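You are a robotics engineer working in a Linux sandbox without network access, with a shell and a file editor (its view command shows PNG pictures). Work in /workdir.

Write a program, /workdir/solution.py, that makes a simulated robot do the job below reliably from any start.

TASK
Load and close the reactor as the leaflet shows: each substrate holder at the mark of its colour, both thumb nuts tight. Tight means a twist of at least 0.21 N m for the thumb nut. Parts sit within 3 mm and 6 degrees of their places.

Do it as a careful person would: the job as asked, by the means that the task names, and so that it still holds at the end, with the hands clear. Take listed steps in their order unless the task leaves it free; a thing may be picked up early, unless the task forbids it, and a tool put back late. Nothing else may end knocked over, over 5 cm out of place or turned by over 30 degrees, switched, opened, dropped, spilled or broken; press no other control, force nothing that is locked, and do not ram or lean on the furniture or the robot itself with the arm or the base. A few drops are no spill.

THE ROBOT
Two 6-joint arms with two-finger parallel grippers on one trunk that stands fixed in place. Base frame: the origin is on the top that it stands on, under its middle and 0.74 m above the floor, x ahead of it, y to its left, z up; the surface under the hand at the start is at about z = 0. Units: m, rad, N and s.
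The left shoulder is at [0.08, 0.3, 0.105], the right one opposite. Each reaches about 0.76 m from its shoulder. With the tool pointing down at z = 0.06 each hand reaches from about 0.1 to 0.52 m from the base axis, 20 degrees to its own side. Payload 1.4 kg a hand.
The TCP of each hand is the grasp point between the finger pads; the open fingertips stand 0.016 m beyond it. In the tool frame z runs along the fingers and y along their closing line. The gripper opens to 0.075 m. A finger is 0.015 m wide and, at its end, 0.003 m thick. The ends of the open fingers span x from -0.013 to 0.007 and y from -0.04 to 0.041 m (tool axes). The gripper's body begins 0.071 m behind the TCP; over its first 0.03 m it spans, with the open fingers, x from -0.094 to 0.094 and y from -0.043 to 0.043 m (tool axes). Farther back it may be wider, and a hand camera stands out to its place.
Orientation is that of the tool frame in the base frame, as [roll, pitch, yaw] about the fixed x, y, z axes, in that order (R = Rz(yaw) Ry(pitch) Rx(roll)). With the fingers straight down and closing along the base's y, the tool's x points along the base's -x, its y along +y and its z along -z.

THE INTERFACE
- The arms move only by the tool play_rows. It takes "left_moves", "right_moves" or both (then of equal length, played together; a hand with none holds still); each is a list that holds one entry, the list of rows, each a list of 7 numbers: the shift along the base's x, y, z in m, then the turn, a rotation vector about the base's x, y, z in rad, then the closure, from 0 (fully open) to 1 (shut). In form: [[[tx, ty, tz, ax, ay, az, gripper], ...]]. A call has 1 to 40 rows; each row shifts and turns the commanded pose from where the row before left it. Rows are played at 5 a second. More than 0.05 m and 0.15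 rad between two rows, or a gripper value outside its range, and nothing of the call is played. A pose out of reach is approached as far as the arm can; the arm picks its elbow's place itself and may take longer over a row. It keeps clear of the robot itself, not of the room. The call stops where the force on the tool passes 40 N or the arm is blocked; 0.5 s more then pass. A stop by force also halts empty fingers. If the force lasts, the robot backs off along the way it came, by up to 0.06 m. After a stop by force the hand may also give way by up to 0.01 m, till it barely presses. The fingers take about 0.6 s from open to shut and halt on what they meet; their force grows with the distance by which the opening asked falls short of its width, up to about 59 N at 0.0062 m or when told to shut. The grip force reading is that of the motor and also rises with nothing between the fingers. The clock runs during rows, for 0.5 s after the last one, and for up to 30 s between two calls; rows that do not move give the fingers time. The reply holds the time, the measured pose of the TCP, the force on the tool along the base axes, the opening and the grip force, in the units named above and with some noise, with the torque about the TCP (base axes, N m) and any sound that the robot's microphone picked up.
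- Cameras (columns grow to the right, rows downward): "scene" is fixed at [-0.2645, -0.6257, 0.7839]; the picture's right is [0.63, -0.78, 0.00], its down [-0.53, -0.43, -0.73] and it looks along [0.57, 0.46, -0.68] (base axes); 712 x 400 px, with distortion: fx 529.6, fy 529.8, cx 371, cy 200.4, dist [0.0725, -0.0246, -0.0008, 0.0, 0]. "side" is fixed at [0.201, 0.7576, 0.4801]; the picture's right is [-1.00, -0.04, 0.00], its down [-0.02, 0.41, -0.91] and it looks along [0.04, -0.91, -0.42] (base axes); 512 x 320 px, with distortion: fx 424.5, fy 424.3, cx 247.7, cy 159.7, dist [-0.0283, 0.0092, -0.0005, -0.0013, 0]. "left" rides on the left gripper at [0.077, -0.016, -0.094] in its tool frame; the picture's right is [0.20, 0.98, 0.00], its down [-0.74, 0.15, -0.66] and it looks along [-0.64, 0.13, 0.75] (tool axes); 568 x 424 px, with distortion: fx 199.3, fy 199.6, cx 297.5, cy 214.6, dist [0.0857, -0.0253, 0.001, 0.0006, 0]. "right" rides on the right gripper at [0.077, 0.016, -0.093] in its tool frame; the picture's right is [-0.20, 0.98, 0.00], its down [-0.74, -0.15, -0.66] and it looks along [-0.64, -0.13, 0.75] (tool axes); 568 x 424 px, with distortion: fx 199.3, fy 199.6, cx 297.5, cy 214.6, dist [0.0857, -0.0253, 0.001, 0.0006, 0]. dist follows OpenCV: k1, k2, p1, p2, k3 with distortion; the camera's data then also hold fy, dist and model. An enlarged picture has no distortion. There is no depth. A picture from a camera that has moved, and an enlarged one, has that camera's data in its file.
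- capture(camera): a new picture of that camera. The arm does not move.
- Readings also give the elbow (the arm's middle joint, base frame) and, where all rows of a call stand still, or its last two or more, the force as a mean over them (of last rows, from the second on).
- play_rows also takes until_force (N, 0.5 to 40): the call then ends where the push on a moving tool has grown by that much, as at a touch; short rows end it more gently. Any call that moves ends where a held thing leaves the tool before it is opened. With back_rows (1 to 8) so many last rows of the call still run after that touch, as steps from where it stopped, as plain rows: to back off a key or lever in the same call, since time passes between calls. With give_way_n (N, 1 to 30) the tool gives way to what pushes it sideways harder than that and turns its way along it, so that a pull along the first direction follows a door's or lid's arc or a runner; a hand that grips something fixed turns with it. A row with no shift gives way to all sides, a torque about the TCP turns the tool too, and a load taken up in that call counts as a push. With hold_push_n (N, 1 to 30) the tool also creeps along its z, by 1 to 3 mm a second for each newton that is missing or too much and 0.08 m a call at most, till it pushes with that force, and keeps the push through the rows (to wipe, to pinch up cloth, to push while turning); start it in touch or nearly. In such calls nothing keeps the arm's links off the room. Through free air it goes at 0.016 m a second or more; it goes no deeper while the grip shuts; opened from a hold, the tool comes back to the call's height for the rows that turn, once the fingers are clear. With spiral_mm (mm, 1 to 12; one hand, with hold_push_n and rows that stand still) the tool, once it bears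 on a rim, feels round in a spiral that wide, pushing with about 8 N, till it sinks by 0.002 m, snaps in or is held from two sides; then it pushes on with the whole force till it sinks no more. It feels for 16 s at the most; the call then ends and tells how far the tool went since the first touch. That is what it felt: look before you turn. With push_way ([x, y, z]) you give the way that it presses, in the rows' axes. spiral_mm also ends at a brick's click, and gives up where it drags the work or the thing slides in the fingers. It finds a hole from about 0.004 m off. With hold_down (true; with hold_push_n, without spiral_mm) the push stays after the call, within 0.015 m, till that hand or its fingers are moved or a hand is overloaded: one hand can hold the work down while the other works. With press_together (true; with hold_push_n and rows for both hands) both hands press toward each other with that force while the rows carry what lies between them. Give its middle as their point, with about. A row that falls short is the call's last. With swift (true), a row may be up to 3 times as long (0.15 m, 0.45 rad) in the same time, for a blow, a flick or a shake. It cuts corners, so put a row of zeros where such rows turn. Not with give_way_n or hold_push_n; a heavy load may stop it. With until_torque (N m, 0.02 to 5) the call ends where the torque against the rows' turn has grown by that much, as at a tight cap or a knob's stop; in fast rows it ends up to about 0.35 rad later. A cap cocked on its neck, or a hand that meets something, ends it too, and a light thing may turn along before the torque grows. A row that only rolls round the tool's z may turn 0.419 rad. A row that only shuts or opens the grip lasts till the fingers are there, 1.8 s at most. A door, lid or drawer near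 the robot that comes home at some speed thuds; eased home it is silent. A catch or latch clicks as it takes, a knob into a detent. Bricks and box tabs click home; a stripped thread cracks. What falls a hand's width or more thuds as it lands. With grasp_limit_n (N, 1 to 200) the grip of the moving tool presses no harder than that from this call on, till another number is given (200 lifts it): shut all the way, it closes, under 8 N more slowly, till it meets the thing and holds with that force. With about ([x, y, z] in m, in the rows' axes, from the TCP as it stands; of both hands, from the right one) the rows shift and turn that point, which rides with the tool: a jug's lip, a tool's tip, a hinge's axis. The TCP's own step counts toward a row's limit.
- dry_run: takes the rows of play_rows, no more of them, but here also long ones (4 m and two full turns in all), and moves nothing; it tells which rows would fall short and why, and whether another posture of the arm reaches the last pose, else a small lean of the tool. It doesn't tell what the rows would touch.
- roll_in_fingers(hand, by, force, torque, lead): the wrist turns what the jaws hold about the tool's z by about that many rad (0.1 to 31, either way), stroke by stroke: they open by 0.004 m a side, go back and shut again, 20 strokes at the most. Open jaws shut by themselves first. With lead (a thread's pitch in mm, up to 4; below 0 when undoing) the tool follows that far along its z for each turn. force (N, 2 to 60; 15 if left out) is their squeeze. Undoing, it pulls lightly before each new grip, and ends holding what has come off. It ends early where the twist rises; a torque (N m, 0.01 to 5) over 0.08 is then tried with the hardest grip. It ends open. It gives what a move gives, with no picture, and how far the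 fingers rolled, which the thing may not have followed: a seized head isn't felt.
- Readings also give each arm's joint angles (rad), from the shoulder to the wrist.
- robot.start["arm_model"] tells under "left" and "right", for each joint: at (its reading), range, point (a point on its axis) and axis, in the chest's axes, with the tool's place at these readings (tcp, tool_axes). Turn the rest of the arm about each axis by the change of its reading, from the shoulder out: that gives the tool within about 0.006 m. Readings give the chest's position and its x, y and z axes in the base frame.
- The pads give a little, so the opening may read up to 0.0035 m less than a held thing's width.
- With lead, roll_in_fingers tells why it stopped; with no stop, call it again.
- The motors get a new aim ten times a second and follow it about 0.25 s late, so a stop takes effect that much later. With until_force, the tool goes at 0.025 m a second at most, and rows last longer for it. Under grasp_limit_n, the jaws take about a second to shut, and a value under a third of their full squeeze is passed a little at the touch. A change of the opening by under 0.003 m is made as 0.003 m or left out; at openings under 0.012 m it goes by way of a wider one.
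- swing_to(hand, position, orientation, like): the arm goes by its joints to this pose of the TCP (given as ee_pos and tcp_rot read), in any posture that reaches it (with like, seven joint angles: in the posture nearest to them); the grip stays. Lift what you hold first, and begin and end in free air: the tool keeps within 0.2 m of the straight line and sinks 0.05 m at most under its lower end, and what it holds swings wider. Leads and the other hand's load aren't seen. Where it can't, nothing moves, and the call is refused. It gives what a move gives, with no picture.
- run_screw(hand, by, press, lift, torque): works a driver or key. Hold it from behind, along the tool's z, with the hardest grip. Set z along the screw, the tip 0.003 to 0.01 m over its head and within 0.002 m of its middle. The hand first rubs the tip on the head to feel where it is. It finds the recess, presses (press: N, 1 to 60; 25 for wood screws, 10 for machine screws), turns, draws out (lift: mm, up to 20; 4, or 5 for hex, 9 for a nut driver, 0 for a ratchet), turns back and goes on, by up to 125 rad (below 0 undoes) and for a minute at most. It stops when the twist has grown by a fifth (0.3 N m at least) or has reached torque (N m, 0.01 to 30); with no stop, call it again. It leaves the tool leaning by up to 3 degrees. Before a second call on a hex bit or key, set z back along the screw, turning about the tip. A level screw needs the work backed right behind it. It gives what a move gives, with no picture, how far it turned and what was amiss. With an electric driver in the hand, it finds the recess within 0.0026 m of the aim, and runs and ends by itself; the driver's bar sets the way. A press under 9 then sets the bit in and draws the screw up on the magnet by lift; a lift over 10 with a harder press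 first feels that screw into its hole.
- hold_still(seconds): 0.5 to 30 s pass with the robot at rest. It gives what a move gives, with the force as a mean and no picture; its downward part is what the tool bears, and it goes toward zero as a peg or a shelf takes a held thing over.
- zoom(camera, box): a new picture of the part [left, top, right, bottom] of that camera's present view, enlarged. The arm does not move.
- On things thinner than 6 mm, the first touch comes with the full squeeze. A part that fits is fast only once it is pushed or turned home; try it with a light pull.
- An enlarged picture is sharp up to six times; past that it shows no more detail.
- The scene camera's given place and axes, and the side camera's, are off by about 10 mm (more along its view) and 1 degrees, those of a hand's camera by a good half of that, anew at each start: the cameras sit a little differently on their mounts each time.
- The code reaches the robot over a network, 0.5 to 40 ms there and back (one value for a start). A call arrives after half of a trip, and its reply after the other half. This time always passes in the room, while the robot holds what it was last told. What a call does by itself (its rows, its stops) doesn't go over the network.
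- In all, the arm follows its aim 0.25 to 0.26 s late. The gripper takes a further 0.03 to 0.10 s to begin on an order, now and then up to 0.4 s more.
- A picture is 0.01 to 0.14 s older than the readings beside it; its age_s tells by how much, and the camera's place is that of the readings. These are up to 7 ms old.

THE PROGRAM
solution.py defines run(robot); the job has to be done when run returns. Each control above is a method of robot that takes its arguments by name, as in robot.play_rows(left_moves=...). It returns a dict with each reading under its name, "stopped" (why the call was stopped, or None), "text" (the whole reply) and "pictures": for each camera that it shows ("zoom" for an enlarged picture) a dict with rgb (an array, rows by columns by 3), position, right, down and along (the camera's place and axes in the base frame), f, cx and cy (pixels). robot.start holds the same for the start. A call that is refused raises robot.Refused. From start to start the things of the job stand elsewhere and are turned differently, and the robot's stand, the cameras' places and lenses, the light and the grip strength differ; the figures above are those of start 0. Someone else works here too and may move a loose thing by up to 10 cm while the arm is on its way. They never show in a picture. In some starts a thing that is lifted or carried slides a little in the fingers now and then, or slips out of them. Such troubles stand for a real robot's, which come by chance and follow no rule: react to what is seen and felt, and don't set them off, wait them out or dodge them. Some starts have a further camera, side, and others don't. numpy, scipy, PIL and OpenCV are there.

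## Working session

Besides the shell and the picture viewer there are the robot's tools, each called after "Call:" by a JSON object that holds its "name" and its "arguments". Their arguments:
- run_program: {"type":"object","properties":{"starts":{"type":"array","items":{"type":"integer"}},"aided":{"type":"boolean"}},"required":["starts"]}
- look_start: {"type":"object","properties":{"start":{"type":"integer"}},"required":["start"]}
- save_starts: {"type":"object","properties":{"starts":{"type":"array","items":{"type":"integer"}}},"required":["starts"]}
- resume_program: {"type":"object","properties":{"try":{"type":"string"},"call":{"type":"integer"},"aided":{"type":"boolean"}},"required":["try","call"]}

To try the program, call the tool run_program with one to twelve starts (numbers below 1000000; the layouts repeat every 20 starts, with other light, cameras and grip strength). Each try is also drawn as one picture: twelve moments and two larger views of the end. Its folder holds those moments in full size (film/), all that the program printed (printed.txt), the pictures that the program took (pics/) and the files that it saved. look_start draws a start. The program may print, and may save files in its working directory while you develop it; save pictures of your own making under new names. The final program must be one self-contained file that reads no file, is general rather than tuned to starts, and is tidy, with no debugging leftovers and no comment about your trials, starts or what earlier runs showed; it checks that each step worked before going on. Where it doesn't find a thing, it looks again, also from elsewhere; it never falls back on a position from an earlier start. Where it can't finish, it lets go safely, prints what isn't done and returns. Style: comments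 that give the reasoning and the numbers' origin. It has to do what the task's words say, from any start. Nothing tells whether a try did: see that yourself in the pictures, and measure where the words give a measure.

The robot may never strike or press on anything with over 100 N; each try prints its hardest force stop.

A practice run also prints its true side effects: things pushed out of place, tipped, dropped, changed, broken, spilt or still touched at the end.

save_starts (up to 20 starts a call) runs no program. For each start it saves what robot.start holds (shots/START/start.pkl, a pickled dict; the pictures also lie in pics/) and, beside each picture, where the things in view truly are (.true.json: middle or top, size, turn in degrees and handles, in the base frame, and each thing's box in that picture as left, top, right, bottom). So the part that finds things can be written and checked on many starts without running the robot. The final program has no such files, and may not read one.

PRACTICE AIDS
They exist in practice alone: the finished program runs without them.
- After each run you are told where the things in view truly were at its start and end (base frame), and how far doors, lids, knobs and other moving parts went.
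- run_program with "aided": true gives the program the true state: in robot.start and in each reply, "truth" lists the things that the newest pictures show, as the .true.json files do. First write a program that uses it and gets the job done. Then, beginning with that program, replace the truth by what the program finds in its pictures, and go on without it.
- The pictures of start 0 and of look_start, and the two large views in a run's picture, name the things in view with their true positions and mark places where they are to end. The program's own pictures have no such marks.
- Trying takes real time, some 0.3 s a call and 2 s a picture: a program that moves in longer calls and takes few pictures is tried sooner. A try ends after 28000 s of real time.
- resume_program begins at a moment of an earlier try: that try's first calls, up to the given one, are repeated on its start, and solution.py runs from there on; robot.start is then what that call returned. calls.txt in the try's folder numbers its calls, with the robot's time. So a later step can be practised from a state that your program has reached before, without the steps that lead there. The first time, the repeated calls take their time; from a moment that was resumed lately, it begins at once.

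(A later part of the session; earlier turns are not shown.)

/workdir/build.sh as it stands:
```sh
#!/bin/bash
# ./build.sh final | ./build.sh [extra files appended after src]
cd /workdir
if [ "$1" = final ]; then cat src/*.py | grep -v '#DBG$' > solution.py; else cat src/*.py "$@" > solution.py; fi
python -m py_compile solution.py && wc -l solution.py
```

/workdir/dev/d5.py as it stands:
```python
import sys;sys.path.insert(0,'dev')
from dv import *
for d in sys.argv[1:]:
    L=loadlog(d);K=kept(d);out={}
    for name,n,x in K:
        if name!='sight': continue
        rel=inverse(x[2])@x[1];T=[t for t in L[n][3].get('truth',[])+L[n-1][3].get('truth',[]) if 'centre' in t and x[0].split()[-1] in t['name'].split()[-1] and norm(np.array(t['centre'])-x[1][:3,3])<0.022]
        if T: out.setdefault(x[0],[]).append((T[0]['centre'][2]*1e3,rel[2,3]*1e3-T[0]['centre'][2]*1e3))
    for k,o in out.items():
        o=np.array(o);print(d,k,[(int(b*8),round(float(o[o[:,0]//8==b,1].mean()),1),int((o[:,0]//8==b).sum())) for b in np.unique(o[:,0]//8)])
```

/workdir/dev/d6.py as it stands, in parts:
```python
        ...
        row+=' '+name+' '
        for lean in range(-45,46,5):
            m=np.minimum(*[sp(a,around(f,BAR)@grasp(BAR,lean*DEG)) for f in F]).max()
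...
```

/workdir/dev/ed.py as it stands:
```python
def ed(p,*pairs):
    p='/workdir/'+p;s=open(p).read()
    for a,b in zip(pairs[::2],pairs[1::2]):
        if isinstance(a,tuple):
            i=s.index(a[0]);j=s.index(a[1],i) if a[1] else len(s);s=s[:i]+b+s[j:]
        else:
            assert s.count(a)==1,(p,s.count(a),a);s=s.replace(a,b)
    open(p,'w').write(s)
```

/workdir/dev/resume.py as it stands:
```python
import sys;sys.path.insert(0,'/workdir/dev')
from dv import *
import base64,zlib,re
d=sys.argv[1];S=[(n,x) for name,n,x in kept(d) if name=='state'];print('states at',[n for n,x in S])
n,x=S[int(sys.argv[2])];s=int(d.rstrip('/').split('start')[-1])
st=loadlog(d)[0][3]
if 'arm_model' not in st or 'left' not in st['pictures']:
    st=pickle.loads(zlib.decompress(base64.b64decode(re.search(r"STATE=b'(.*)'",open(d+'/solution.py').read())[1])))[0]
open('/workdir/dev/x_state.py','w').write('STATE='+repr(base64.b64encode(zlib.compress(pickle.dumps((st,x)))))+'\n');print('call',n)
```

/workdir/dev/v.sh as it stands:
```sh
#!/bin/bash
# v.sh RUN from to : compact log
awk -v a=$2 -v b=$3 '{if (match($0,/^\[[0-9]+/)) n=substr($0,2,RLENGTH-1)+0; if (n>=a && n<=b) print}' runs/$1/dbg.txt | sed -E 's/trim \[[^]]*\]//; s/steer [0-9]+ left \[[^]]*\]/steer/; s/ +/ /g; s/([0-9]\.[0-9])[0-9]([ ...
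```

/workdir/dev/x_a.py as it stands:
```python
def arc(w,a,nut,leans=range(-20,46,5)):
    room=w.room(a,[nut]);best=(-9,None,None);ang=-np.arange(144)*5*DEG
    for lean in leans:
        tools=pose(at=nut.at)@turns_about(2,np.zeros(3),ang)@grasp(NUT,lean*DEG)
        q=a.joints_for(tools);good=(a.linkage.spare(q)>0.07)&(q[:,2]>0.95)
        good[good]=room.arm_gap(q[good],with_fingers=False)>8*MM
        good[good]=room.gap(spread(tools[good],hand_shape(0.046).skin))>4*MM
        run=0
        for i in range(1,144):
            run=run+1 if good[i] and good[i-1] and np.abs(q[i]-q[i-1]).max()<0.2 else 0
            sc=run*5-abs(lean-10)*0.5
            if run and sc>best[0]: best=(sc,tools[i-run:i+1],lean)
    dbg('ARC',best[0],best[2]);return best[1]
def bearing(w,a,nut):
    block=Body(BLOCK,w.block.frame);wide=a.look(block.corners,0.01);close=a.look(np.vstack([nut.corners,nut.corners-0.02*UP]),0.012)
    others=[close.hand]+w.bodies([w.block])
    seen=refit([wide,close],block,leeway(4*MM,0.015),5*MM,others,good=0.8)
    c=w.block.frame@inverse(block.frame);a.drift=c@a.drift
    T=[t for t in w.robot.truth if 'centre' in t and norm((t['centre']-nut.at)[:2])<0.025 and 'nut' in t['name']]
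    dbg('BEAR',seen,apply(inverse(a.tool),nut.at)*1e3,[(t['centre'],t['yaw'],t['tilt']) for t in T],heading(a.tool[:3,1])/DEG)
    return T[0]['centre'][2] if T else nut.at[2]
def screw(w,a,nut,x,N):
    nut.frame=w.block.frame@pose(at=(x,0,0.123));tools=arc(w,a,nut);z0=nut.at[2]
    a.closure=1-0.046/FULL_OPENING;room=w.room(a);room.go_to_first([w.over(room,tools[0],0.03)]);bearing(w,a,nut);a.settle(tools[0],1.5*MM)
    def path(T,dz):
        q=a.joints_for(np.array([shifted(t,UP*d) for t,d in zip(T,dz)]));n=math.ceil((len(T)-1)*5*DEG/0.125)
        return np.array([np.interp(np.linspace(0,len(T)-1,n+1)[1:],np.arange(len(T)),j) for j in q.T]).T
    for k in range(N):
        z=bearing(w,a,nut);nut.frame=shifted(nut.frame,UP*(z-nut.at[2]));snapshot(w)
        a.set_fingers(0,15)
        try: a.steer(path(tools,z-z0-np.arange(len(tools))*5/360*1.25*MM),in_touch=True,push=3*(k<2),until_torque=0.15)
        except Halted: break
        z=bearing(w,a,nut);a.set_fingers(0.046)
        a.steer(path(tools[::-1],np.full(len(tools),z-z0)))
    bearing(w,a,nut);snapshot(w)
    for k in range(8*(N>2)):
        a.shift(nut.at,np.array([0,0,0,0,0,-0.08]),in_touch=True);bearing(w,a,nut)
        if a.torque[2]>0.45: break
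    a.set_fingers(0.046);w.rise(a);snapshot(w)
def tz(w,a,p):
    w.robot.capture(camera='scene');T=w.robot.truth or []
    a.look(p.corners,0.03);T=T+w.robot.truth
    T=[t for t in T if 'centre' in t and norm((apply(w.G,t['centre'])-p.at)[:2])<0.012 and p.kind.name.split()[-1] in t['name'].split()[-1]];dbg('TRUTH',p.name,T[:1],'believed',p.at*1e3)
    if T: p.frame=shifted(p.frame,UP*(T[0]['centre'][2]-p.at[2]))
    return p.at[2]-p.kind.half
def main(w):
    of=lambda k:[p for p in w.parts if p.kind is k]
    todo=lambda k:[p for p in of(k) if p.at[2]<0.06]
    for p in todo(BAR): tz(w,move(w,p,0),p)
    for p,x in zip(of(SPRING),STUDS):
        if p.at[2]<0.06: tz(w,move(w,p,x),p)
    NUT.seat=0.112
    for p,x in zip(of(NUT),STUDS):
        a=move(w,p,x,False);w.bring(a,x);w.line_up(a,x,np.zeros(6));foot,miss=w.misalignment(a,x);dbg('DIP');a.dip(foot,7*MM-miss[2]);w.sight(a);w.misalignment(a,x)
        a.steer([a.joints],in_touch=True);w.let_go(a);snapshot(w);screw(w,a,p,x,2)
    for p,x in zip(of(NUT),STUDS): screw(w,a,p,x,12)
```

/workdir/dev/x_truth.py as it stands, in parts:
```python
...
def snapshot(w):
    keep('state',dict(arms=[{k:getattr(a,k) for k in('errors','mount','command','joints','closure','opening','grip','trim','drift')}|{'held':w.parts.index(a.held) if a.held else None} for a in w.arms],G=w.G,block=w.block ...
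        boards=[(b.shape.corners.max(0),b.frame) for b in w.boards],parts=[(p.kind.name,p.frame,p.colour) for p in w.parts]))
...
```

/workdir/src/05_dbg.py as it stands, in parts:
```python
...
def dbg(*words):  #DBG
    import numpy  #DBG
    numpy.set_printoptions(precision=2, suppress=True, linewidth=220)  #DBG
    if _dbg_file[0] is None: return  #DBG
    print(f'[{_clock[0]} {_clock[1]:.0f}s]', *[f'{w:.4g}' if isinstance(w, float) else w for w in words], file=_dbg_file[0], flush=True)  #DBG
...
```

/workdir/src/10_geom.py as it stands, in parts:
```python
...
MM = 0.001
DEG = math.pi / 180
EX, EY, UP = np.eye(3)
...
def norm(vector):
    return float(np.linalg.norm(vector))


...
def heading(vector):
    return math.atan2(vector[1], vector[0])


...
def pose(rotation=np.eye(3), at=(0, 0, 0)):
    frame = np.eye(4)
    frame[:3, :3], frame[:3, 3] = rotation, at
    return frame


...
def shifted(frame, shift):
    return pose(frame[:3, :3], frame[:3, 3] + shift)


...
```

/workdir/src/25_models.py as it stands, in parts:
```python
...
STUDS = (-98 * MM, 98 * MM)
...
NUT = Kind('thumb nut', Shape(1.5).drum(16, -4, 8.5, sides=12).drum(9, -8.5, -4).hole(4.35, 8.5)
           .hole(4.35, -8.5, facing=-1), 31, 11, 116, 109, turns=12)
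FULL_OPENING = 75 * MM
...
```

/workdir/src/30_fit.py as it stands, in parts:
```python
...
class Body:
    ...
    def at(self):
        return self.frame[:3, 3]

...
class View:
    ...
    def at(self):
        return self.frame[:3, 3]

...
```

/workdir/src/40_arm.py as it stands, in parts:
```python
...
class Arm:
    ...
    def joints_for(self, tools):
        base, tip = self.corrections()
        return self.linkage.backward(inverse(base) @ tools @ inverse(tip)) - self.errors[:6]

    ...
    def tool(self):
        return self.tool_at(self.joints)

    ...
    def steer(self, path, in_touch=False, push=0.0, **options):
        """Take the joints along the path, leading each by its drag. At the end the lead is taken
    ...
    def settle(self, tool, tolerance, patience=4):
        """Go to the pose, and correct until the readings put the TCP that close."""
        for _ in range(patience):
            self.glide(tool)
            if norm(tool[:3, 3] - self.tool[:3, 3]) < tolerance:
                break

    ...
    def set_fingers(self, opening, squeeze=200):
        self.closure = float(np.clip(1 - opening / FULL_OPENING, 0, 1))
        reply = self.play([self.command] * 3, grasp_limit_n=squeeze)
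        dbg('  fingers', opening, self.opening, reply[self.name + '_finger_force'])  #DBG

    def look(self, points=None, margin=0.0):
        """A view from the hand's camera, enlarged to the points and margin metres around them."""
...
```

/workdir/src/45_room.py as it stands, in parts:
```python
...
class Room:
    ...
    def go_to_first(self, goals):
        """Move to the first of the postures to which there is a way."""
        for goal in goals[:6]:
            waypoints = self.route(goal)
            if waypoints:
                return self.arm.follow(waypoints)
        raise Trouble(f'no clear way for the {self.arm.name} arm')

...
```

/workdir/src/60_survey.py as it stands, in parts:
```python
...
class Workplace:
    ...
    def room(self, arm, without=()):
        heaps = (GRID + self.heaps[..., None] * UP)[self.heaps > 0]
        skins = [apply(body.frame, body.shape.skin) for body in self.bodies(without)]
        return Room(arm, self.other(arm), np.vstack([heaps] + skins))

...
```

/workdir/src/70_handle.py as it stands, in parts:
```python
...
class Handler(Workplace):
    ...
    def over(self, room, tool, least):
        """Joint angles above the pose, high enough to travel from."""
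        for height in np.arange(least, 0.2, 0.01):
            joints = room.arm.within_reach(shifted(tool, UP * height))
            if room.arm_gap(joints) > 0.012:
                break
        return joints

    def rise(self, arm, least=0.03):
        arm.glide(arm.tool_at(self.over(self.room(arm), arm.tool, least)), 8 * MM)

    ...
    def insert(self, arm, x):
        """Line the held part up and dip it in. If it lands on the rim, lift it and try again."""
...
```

```bash
cd /workdir && python dev/resume.py runs/023_start12 -2; ./build.sh dev/x_state.py dev/x_truth.py dev/x_a.py
```

```text
states at [60, 97, 135, 145]
call 135
1520 solution.py
```

Call:
{"name": "resume_program", "arguments": {"try": "023_start12", "call": 610, "aided": true}}

```text
start 12: the program ran to its end; ended at 1106 s after 151 calls; force stops 0; side effects: none; picture: runs/024_start12/film.png
truly, at the start (base frame, m): reactor block middle [0.318, -0.089, 0.058], turned -107.0 degrees; white liner middle [0.383, 0.269, 0.034], turned -88.0 degrees; blue substrate holder middle [0.252, 0.201, 0.038], turned -44.0 degrees; liner lid middle [0.308, 0.266, 0.021], turned -88.0 degrees; white liner middle [0.419, 0.206, 0.034], turned 178.0 degrees; orange substrate holder middle [0.206, 0.141, 0.038], turned -107.0 degrees; liner lid middle [0.311, 0.193, 0.021], turned -88.0 degrees; white liner middle [0.389, 0.123, 0.034], turned -88.0 degrees; green substrate holder middle [0.22, 0.281, 0.038], turned -147.0 degrees; liner lid middle [0.297, 0.12, 0.021], turned 2.0 degrees; clamp bar middle [0.367, -0.429, 0.024], turned -89.0 degrees; disc spring pack middle [0.268, -0.269, 0.006], turned 128.0 degrees; disc spring pack middle [0.244, -0.378, 0.014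], turned 9.0 degrees; thumb nut middle [0.321, -0.423, 0.017], turned 6.0 degrees; thumb nut middle [0.191, -0.429, 0.009], turned -66.0 degrees; reactor leaflet middle [0.573, -0.301, 0.133], turned -89.0 degrees
truly, at the end (base frame, m): reactor block middle [0.318, -0.089, 0.058], turned -106.0 degrees; white liner middle [0.333, -0.035, 0.046], turned 17.0 degrees; liner lid middle [0.333, -0.035, 0.077], turned -171.0 degrees; white liner middle [0.317, -0.089, 0.046], turned 125.0 degrees; liner lid middle [0.318, -0.089, 0.077], turned 170.0 degrees; white liner middle [0.302, -0.143, 0.046], turned -99.0 degrees; liner lid middle [0.302, -0.143, 0.078], turned 43.0 degrees; clamp bar middle [0.318, -0.089, 0.093], turned 73.0 degrees; disc spring pack middle [0.345, 0.004, 0.103], turned -148.0 degrees; disc spring pack middle [0.289, -0.183, 0.103], turned -9.0 degrees; thumb nut middle [0.345, 0.005, 0.122], turned 105.0 degrees; thumb nut middle [0.29, -0.183, 0.122], turned -2.0 degrees; blue t-shirt middle [0.237, 0.473, 0.044], its own corners (two of the hem, then the upper outer ends) [[0.143, 0.464, 0.003], [0.247, 0.491, 0.002], [0.156, 0.344, 0.012], [0.168, 0.532, 0.001]], the middle of its top edge [0.347, 0.44, 0.005], 12% lying open; clamp board middle [0.317, -0.43, 0.01], turned -89.0 degrees; reactor leaflet middle [0.573, -0.301, 0.133], turned -89.0 degrees; liner board middle [0.311, 0.193, 0.004], turned -88.0 degrees
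```

```bash
cd /workdir; python dev/d5.py runs/024_start12; dev/v.sh 024_start12 16 151 150 | grep -E "ARC|BEAR|REPLY|DIP|steer" | awk '/steer/{s=$0;next} /BEAR/{sub(/.* F /,"",s);sub(/\[\(\[0\.[0-9]+, -?0\.[0-9]+,/,"");print $0,s;s="";next} {print}' | head -34
```

```text
runs/024_start12 thumb nut [(120, 1.0, 3), (128, 1.8, 1), (136, 1.1, 2)]
[21 917s] ARC 130 -20
[24 922s] BEAR 0.8416 [20.9 5.1 54.0]  0.123], 43.0, 0)] -150.3 [1.3 1. 1.2] [ 0.0 -0.0 -0.0]
[29 929s] BEAR 0.8257 [ 2.5 -0.5 15.2]  0.123], 43.0, 0)] -149.7 [2.2 2.7 1.7] [-0.0 0.0 -0.0]
[31 940s] REPLY play_rows stopped in row 24 (right hand): the torque grew by the amount asked; the commanded pose is now the measured one ['stopped in
[33 940s] BEAR 0.7559 [ 2.0 -0.1 13.1]  0.123], -90.0, 0)] 67.87 
[58 991s] DIP
[64 999s] ARC 242.5 5
[67 1005s] BEAR 0.9092 [-0.9 -1.6 51.0]  0.123], 154.0, 0)] -120.7 [0.7 0.3 0.1] [ 0.0 -0.0 0.0]
[70 1008s] BEAR 0.8372 [ 1.3 1.4 13.9]  0.123], 154.0, 0)] -119.4 [ 0.3 0.4 -0.3] [-0.0 0.0 -0.0]
[72 1014s] REPLY play_rows stopped in row 10 (right hand): the torque grew by the amount asked; the commanded pose is now the measured one ['stopped i
[74 1014s] BEAR 0.8157 [-0.4 -0.1 13.1]  0.123], 103.0, 0)] -172.6 
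[76 1018s] ARC 130 -20
[79 1022s] BEAR 0.7172 [10.2 1.4 55.0]  0.123], -90.0, 0)] -150.3 [ 0.5 0.6 -0.3] [0.0 0.0 0.0]
[83 1027s] BEAR 0.8566 [ 2.5 -0.0 14.3 ]  0.123], -90.0, 0)] -149.9 [0.8 0.5 0.2] [ 0. 0.0 -0.0]
[85 1039s] REPLY play_rows stopped in row 23 (right hand): the torque grew by the amount asked; the commanded pose is now the measured one ['stopped i
[87 1039s] BEAR 0.757 [ 0.9 -0.0 13.8]  0.122], 140.0, 0)] 72.92 
[90 1041s] BEAR 0.7866 [ 1.1 0.0 13.8]  0.122], 136.0, 0)] 68.89 [2.8 1.7 3.3] [-0.0 0.0 0.0]
[93 1043s] BEAR 0.8145 [ 1.0 0.0 14.5]  0.122], 132.0, 0)] 64.55 [-2.5 -4.5 0. ] [ 0.1 -0.1 0.0]
[96 1045s] BEAR 0.8122 [ 3.5 -0.4 13.6]  0.122], 127.0, 0)] 60.03 [-1.7 -3.7 -0.2] [ 0.1 -0.0 0.0]
[99 1047s] BEAR 0.7823 [ 3.5 -0.9 12.9 ]  0.122], 123.0, 0)] 55.85 [-4.1 -5. -0.4] [ 0.0 -0.0 0.0]
[102 1050s] BEAR 0.7723 [ 3.2 -0.6 13.6]  0.122], 118.0, 0)] 51.64 [-3.8 -5.7 -0.4] [ 0.1 -0.1 0.0]
[105 1052s] BEAR 0.7513 [ 2.9 -0.6 13.8]  0.122], 114.0, 0)] 47.32 [2. 0.7 2.2] [-0.0 0.2 0.0]
[108 1054s] BEAR 0.7621 [ 1.3 -0.5 13.3]  0.122], 110.0, 0)] 42.55 [2.5 1.6 2.3] [-0.1 0.2 -0.0]
[111 1056s] BEAR 0.7731 [ 0.7 -0.6 13.0]  0.122], 105.0, 0)] 38.34 [3.7 1. 1.3] [-0.1 0.3 0.0]
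[113 1061s] ARC 247.5 5
[116 1071s] BEAR 0.7812 [-3.0 -1.0 56.1]  0.123], 103.0, 0)] -115 [2.1 2.3 2.4] [-0.0 -0.0 0.0]
[121 1078s] BEAR 0.8068 [ 2.5 2.2 17.3]  0.123], 103.0, 0)] -114.6 [1.1 1.2 1.5] [-0.0 -0.0 -0.0]
[123 1086s] REPLY play_rows stopped in row 14 (right hand): the torque grew by the amount asked; the commanded pose is now the measured one ['stopped 
[125 1086s] BEAR 0.8 [ 2.1 -0.2 12.4]  0.122], 26.0, 0)] 170.2 
[128 1088s] BEAR 0.8012 [ 1.9 -0.2 12.2]  0.122], 23.0, 0)] 167.1 [1.2 0.7 0.5] [-0.0 0.0 0.0]
[131 1090s] BEAR 0.8265 [ 1.9 -0.2 12.2]  0.122], 20.0, 0)] 163.4 [-3.5 0.1 0.9] [-0.1 -0.0 0.0]
[134 1092s] BEAR 0.8102 [ 1.9 -0.0 12.0]  0.122], 16.0, 0)] 160 [1.4 2.4 1.6] [-0.1 -0.0 0.0]
[137 1094s] BEAR 0.8259 [ 2.2 0.1 11.7]  0.122], 13.0, 0)] 156.3 [ 1. -0.1 0. ] [-0.0 0.0 0.0]
[140 1096s] BEAR 0.8442 [ 2.3 0.2 11.6]  0.122], 9.0, 0)] 152.9 [0.8 1.7 1.1] [-0.0 -0.0 0.0]
```

```bash
cd /workdir; python - <<'E'
import sys;sys.path.insert(0,'dev')
from ed import ed
ed('dev/x_a.py',"range(-20,46,5)","range(-45,46,5)","abs(lean-10)*0.5","abs(lean-10)*1.0",("def screw(","def tz("),'''def screw(w,a,nut,x,mode):
    nut.frame=w.block.frame@pose(at=(x,0,nut.at[2]));tools=arc(w,a,nut);z0=nut.at[2]
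    a.closure=1-0.046/FULL_OPENING;room=w.room(a);room.go_to_first([w.over(room,tools[0],0.03)]);bearing(w,a,nut);a.settle(tools[0],1.5*MM)
    def path(T,dz):
        q=a.joints_for(np.array([shifted(t,UP*d) for t,d in zip(T,dz)]));n=math.ceil((len(T)-1)*5*DEG/0.125)
        return np.array([np.interp(np.linspace(0,len(T)-1,n+1)[1:],np.arange(len(T)),j) for j in q.T]).T
    def tq():
        a.look(nut.corners,0.02);T=[t for t in w.robot.truth if 'centre' in t and norm((t['centre']-nut.at)[:2])<0.025 and 'nut' in t['name']]
        dbg('TQ',round(a.torque[2]*100),a.force.round(),'j6',round(a.joints[5]*10),'open',round(a.opening*1e4),'tool',round(heading(a.tool[:3,1])/DEG),[(round(t['centre'][2]*1e3),round(t['yaw'])) for t in T])
    done=False
    for k in range(14 if mode!='kill' else 4):
        z=bearing(w,a,nut);nut.frame=shifted(nut.frame,UP*(z-nut.at[2]))
        if mode=='run' and z<0.1195 or done: break
        a.set_fingers(0,15 if mode!='kill' else (8,15,30,200)[k]);N=len(tools);st=N if mode=='run' else 4
        for i in range(0,N-1 if mode!='kill' else 28,st):
            T=tools[i:i+st+1];a.steer(path(T,z-z0-(i+np.arange(len(T)))*5/360*1.25*MM),in_touch=True,push=3*(k<2 and mode=='run'));tq()
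            if mode=='tight' and a.torque[2]>0.3: done=True;break
        a.set_fingers(0.046)
        if not done: T=tools[:i+st+1];a.steer(path(T[::-1],np.full(len(T),z-z0)))
    w.rise(a);snapshot(w)
''',"screw(w,a,p,x,2)\n    for p,x in zip(of(NUT),STUDS): screw(w,a,p,x,12)","screw(w,a,p,x,'run')\n    for i,m in ((1,'tight'),(0,'tight'),(1,'kill')): dbg('MODE',i,m);screw(w,a,of(NUT)[i],STUDS[i],m)")
E
./build.sh dev/x_state.py dev/x_truth.py dev/x_a.py
```

```text
1522 solution.py
```

Call:
{"name": "resume_program", "arguments": {"try": "023_start12", "call": 610, "aided": true}}

```text
start 12: the program ran to its end; ended at 1058 s after 87 calls; force stops 0; side effects: none; picture: runs/025_start12/film.png
truly, at the start (base frame, m): reactor block middle [0.318, -0.089, 0.058], turned -107.0 degrees; white liner middle [0.383, 0.269, 0.034], turned -88.0 degrees; blue substrate holder middle [0.252, 0.201, 0.038], turned -44.0 degrees; liner lid middle [0.308, 0.266, 0.021], turned -88.0 degrees; white liner middle [0.419, 0.206, 0.034], turned 178.0 degrees; orange substrate holder middle [0.206, 0.141, 0.038], turned -107.0 degrees; liner lid middle [0.311, 0.193, 0.021], turned -88.0 degrees; white liner middle [0.389, 0.123, 0.034], turned -88.0 degrees; green substrate holder middle [0.22, 0.281, 0.038], turned -147.0 degrees; liner lid middle [0.297, 0.12, 0.021], turned 2.0 degrees; clamp bar middle [0.367, -0.429, 0.024], turned -89.0 degrees; disc spring pack middle [0.268, -0.269, 0.006], turned 128.0 degrees; disc spring pack middle [0.244, -0.378, 0.014], turned 9.0 degrees; thumb nut middle [0.321, -0.423, 0.017], turned 6.0 degrees; thumb nut middle [0.191, -0.429, 0.009], turned -66.0 degrees; reactor leaflet middle [0.573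, -0.301, 0.133], turned -89.0 degrees
truly, at the end (base frame, m): reactor block middle [0.318, -0.089, 0.058], turned -107.0 degrees; liner lid middle [0.333, -0.034, 0.077], turned -171.0 degrees; liner lid middle [0.317, -0.089, 0.077], turned 170.0 degrees; white liner middle [0.301, -0.143, 0.046], turned -99.0 degrees; liner lid middle [0.302, -0.143, 0.078], turned 43.0 degrees; clamp bar middle [0.318, -0.089, 0.094], turned 73.0 degrees; disc spring pack middle [0.345, 0.004, 0.103], turned -148.0 degrees; disc spring pack middle [0.289, -0.183, 0.103], turned -9.0 degrees; thumb nut middle [0.346, 0.005, 0.119], turned 39.0 degrees; thumb nut middle [0.242, -0.462, 0.017], turned 93.0 degrees; clamp board middle [0.317, -0.43, 0.01], turned -89.0 degrees; blue t-shirt middle [0.237, 0.473, 0.044], its own corners (two of the hem, then the upper outer ends) [[0.143, 0.464, 0.003], [0.247, 0.491, 0.002], [0.156, 0.344, 0.012], [0.168, 0.532, 0.001]], the middle of its top edge [0.347, 0.44, 0.005], 12% lying open; yellow lens cloth middle [0.23, -0.682, 0.022], its own corners [[0.196, -0.601, 0.001], [0.187, -0.674, 0.018], [0.246, -0.815, 0.001], [0.199, -0.698, 0.028]], 18% lying open; reactor leaflet middle [0.573, -0.301, 0.133], turned -89.0 degrees; liner board middle [0.311, 0.193, 0.004], turned -88.0 degrees
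EXC Halted('the right arm stopped: stopped in row 6 (right hand): the held thing left the tool; the commanded pose is now the measured one')
```

```bash
cd /workdir && wc -l src/*.py dev/*.py && ls runs | tail -20
```

```text
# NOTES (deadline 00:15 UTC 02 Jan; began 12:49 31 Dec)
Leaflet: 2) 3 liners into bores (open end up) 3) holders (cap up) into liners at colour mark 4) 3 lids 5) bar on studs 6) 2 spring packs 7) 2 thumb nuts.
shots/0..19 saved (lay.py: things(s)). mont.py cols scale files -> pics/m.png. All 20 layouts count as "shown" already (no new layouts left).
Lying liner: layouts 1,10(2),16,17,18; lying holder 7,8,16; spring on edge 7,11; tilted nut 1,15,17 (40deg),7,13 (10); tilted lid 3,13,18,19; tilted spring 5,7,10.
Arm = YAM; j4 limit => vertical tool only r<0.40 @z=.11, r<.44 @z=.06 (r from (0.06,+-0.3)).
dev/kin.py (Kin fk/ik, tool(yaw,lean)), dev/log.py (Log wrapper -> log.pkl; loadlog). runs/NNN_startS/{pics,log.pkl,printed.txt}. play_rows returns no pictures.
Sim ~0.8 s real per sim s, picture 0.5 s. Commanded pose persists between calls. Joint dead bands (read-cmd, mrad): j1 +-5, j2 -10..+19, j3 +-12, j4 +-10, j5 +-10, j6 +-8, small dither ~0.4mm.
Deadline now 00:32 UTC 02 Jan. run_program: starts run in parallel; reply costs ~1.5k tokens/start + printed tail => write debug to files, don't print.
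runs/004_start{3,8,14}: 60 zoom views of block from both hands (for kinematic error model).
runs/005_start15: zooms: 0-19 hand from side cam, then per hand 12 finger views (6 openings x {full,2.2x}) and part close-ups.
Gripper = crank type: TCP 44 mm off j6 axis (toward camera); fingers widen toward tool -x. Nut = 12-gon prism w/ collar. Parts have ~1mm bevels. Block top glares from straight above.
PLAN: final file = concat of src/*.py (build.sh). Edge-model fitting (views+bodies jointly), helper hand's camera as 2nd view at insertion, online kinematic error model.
Error model (found): joint offsets sd 30 mrad (j4-6 up to 90), cam mount 5mm/7mrad, base 8mm/8mrad, little sag; rest <1.5mm. Single block view has ~4 mrad (about block) + 1mm depth noise. cx,cy are from pixel corner (-0.5).
Block (mm): plate 240x100x10; body 220x70.4, top z 56.2; bores x=0,+-56 r18.35; studs x=+-98 r4 top 116; marks x+-14, y -24..-35 (blue x=-56, orange, green +56 in starts seen).
src/10_geom,20_shape,30_fit written (View, Body, fit, support). dev/dv.py = dev helpers (draw, show, zooms, shape_ba).
    26 src/05_dbg.py
    88 src/10_geom.py
   121 src/20_shape.py
    70 src/25_models.py
   188 src/30_fit.py
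   328 src/40_arm.py
    99 src/45_room.py
    74 src/50_see.py
   141 src/60_survey.py
   249 src/70_handle.py
    13 dev/a1.py
    22 dev/a10.py
    27 dev/a11.py
    16 dev/a2.py
    24 dev/a3.py
    27 dev/a3b.py
    29 dev/a4.py
    43 dev/a5.py
    51 dev/a6.py
    28 dev/a7.py
    31 dev/a7b.py
    18 dev/a8.py
    20 dev/a9.py
    13 dev/b1.py
    12 dev/b2.py
    10 dev/b3.py
    30 dev/base.py
    16 dev/c1.py
    21 dev/c2.py
    17 dev/c3.py
    12 dev/c4.py
    15 dev/d1.py
    13 dev/d2.py
    21 dev/d3.py
    12 dev/d4.py
    10 dev/d5.py
    17 dev/d6.py
   119 dev/dv.py
    22 dev/e1.py
    24 dev/e2.py
    33 dev/e3.py
     8 dev/ed.py
    37 dev/kin.py
    29 dev/log.py
    15 dev/plot.py
     9 dev/resume.py
    18 dev/t1.py
    58 dev/x_a.py
    14 dev/x_b.py
    20 dev/x_c.py
    25 dev/x_fr.py
     1 dev/x_state.py
     9 dev/x_survey.py
    79 dev/x_truth.py
  2472 total
020_start6
021_start1
021_start10
021_start12
021_start13
021_start14
021_start16
021_start17
021_start18
021_start2
021_start4
021_start6
021_start7
022_start12
022_start14
022_start2
022_start9
023_start12
024_start12
025_start12
```

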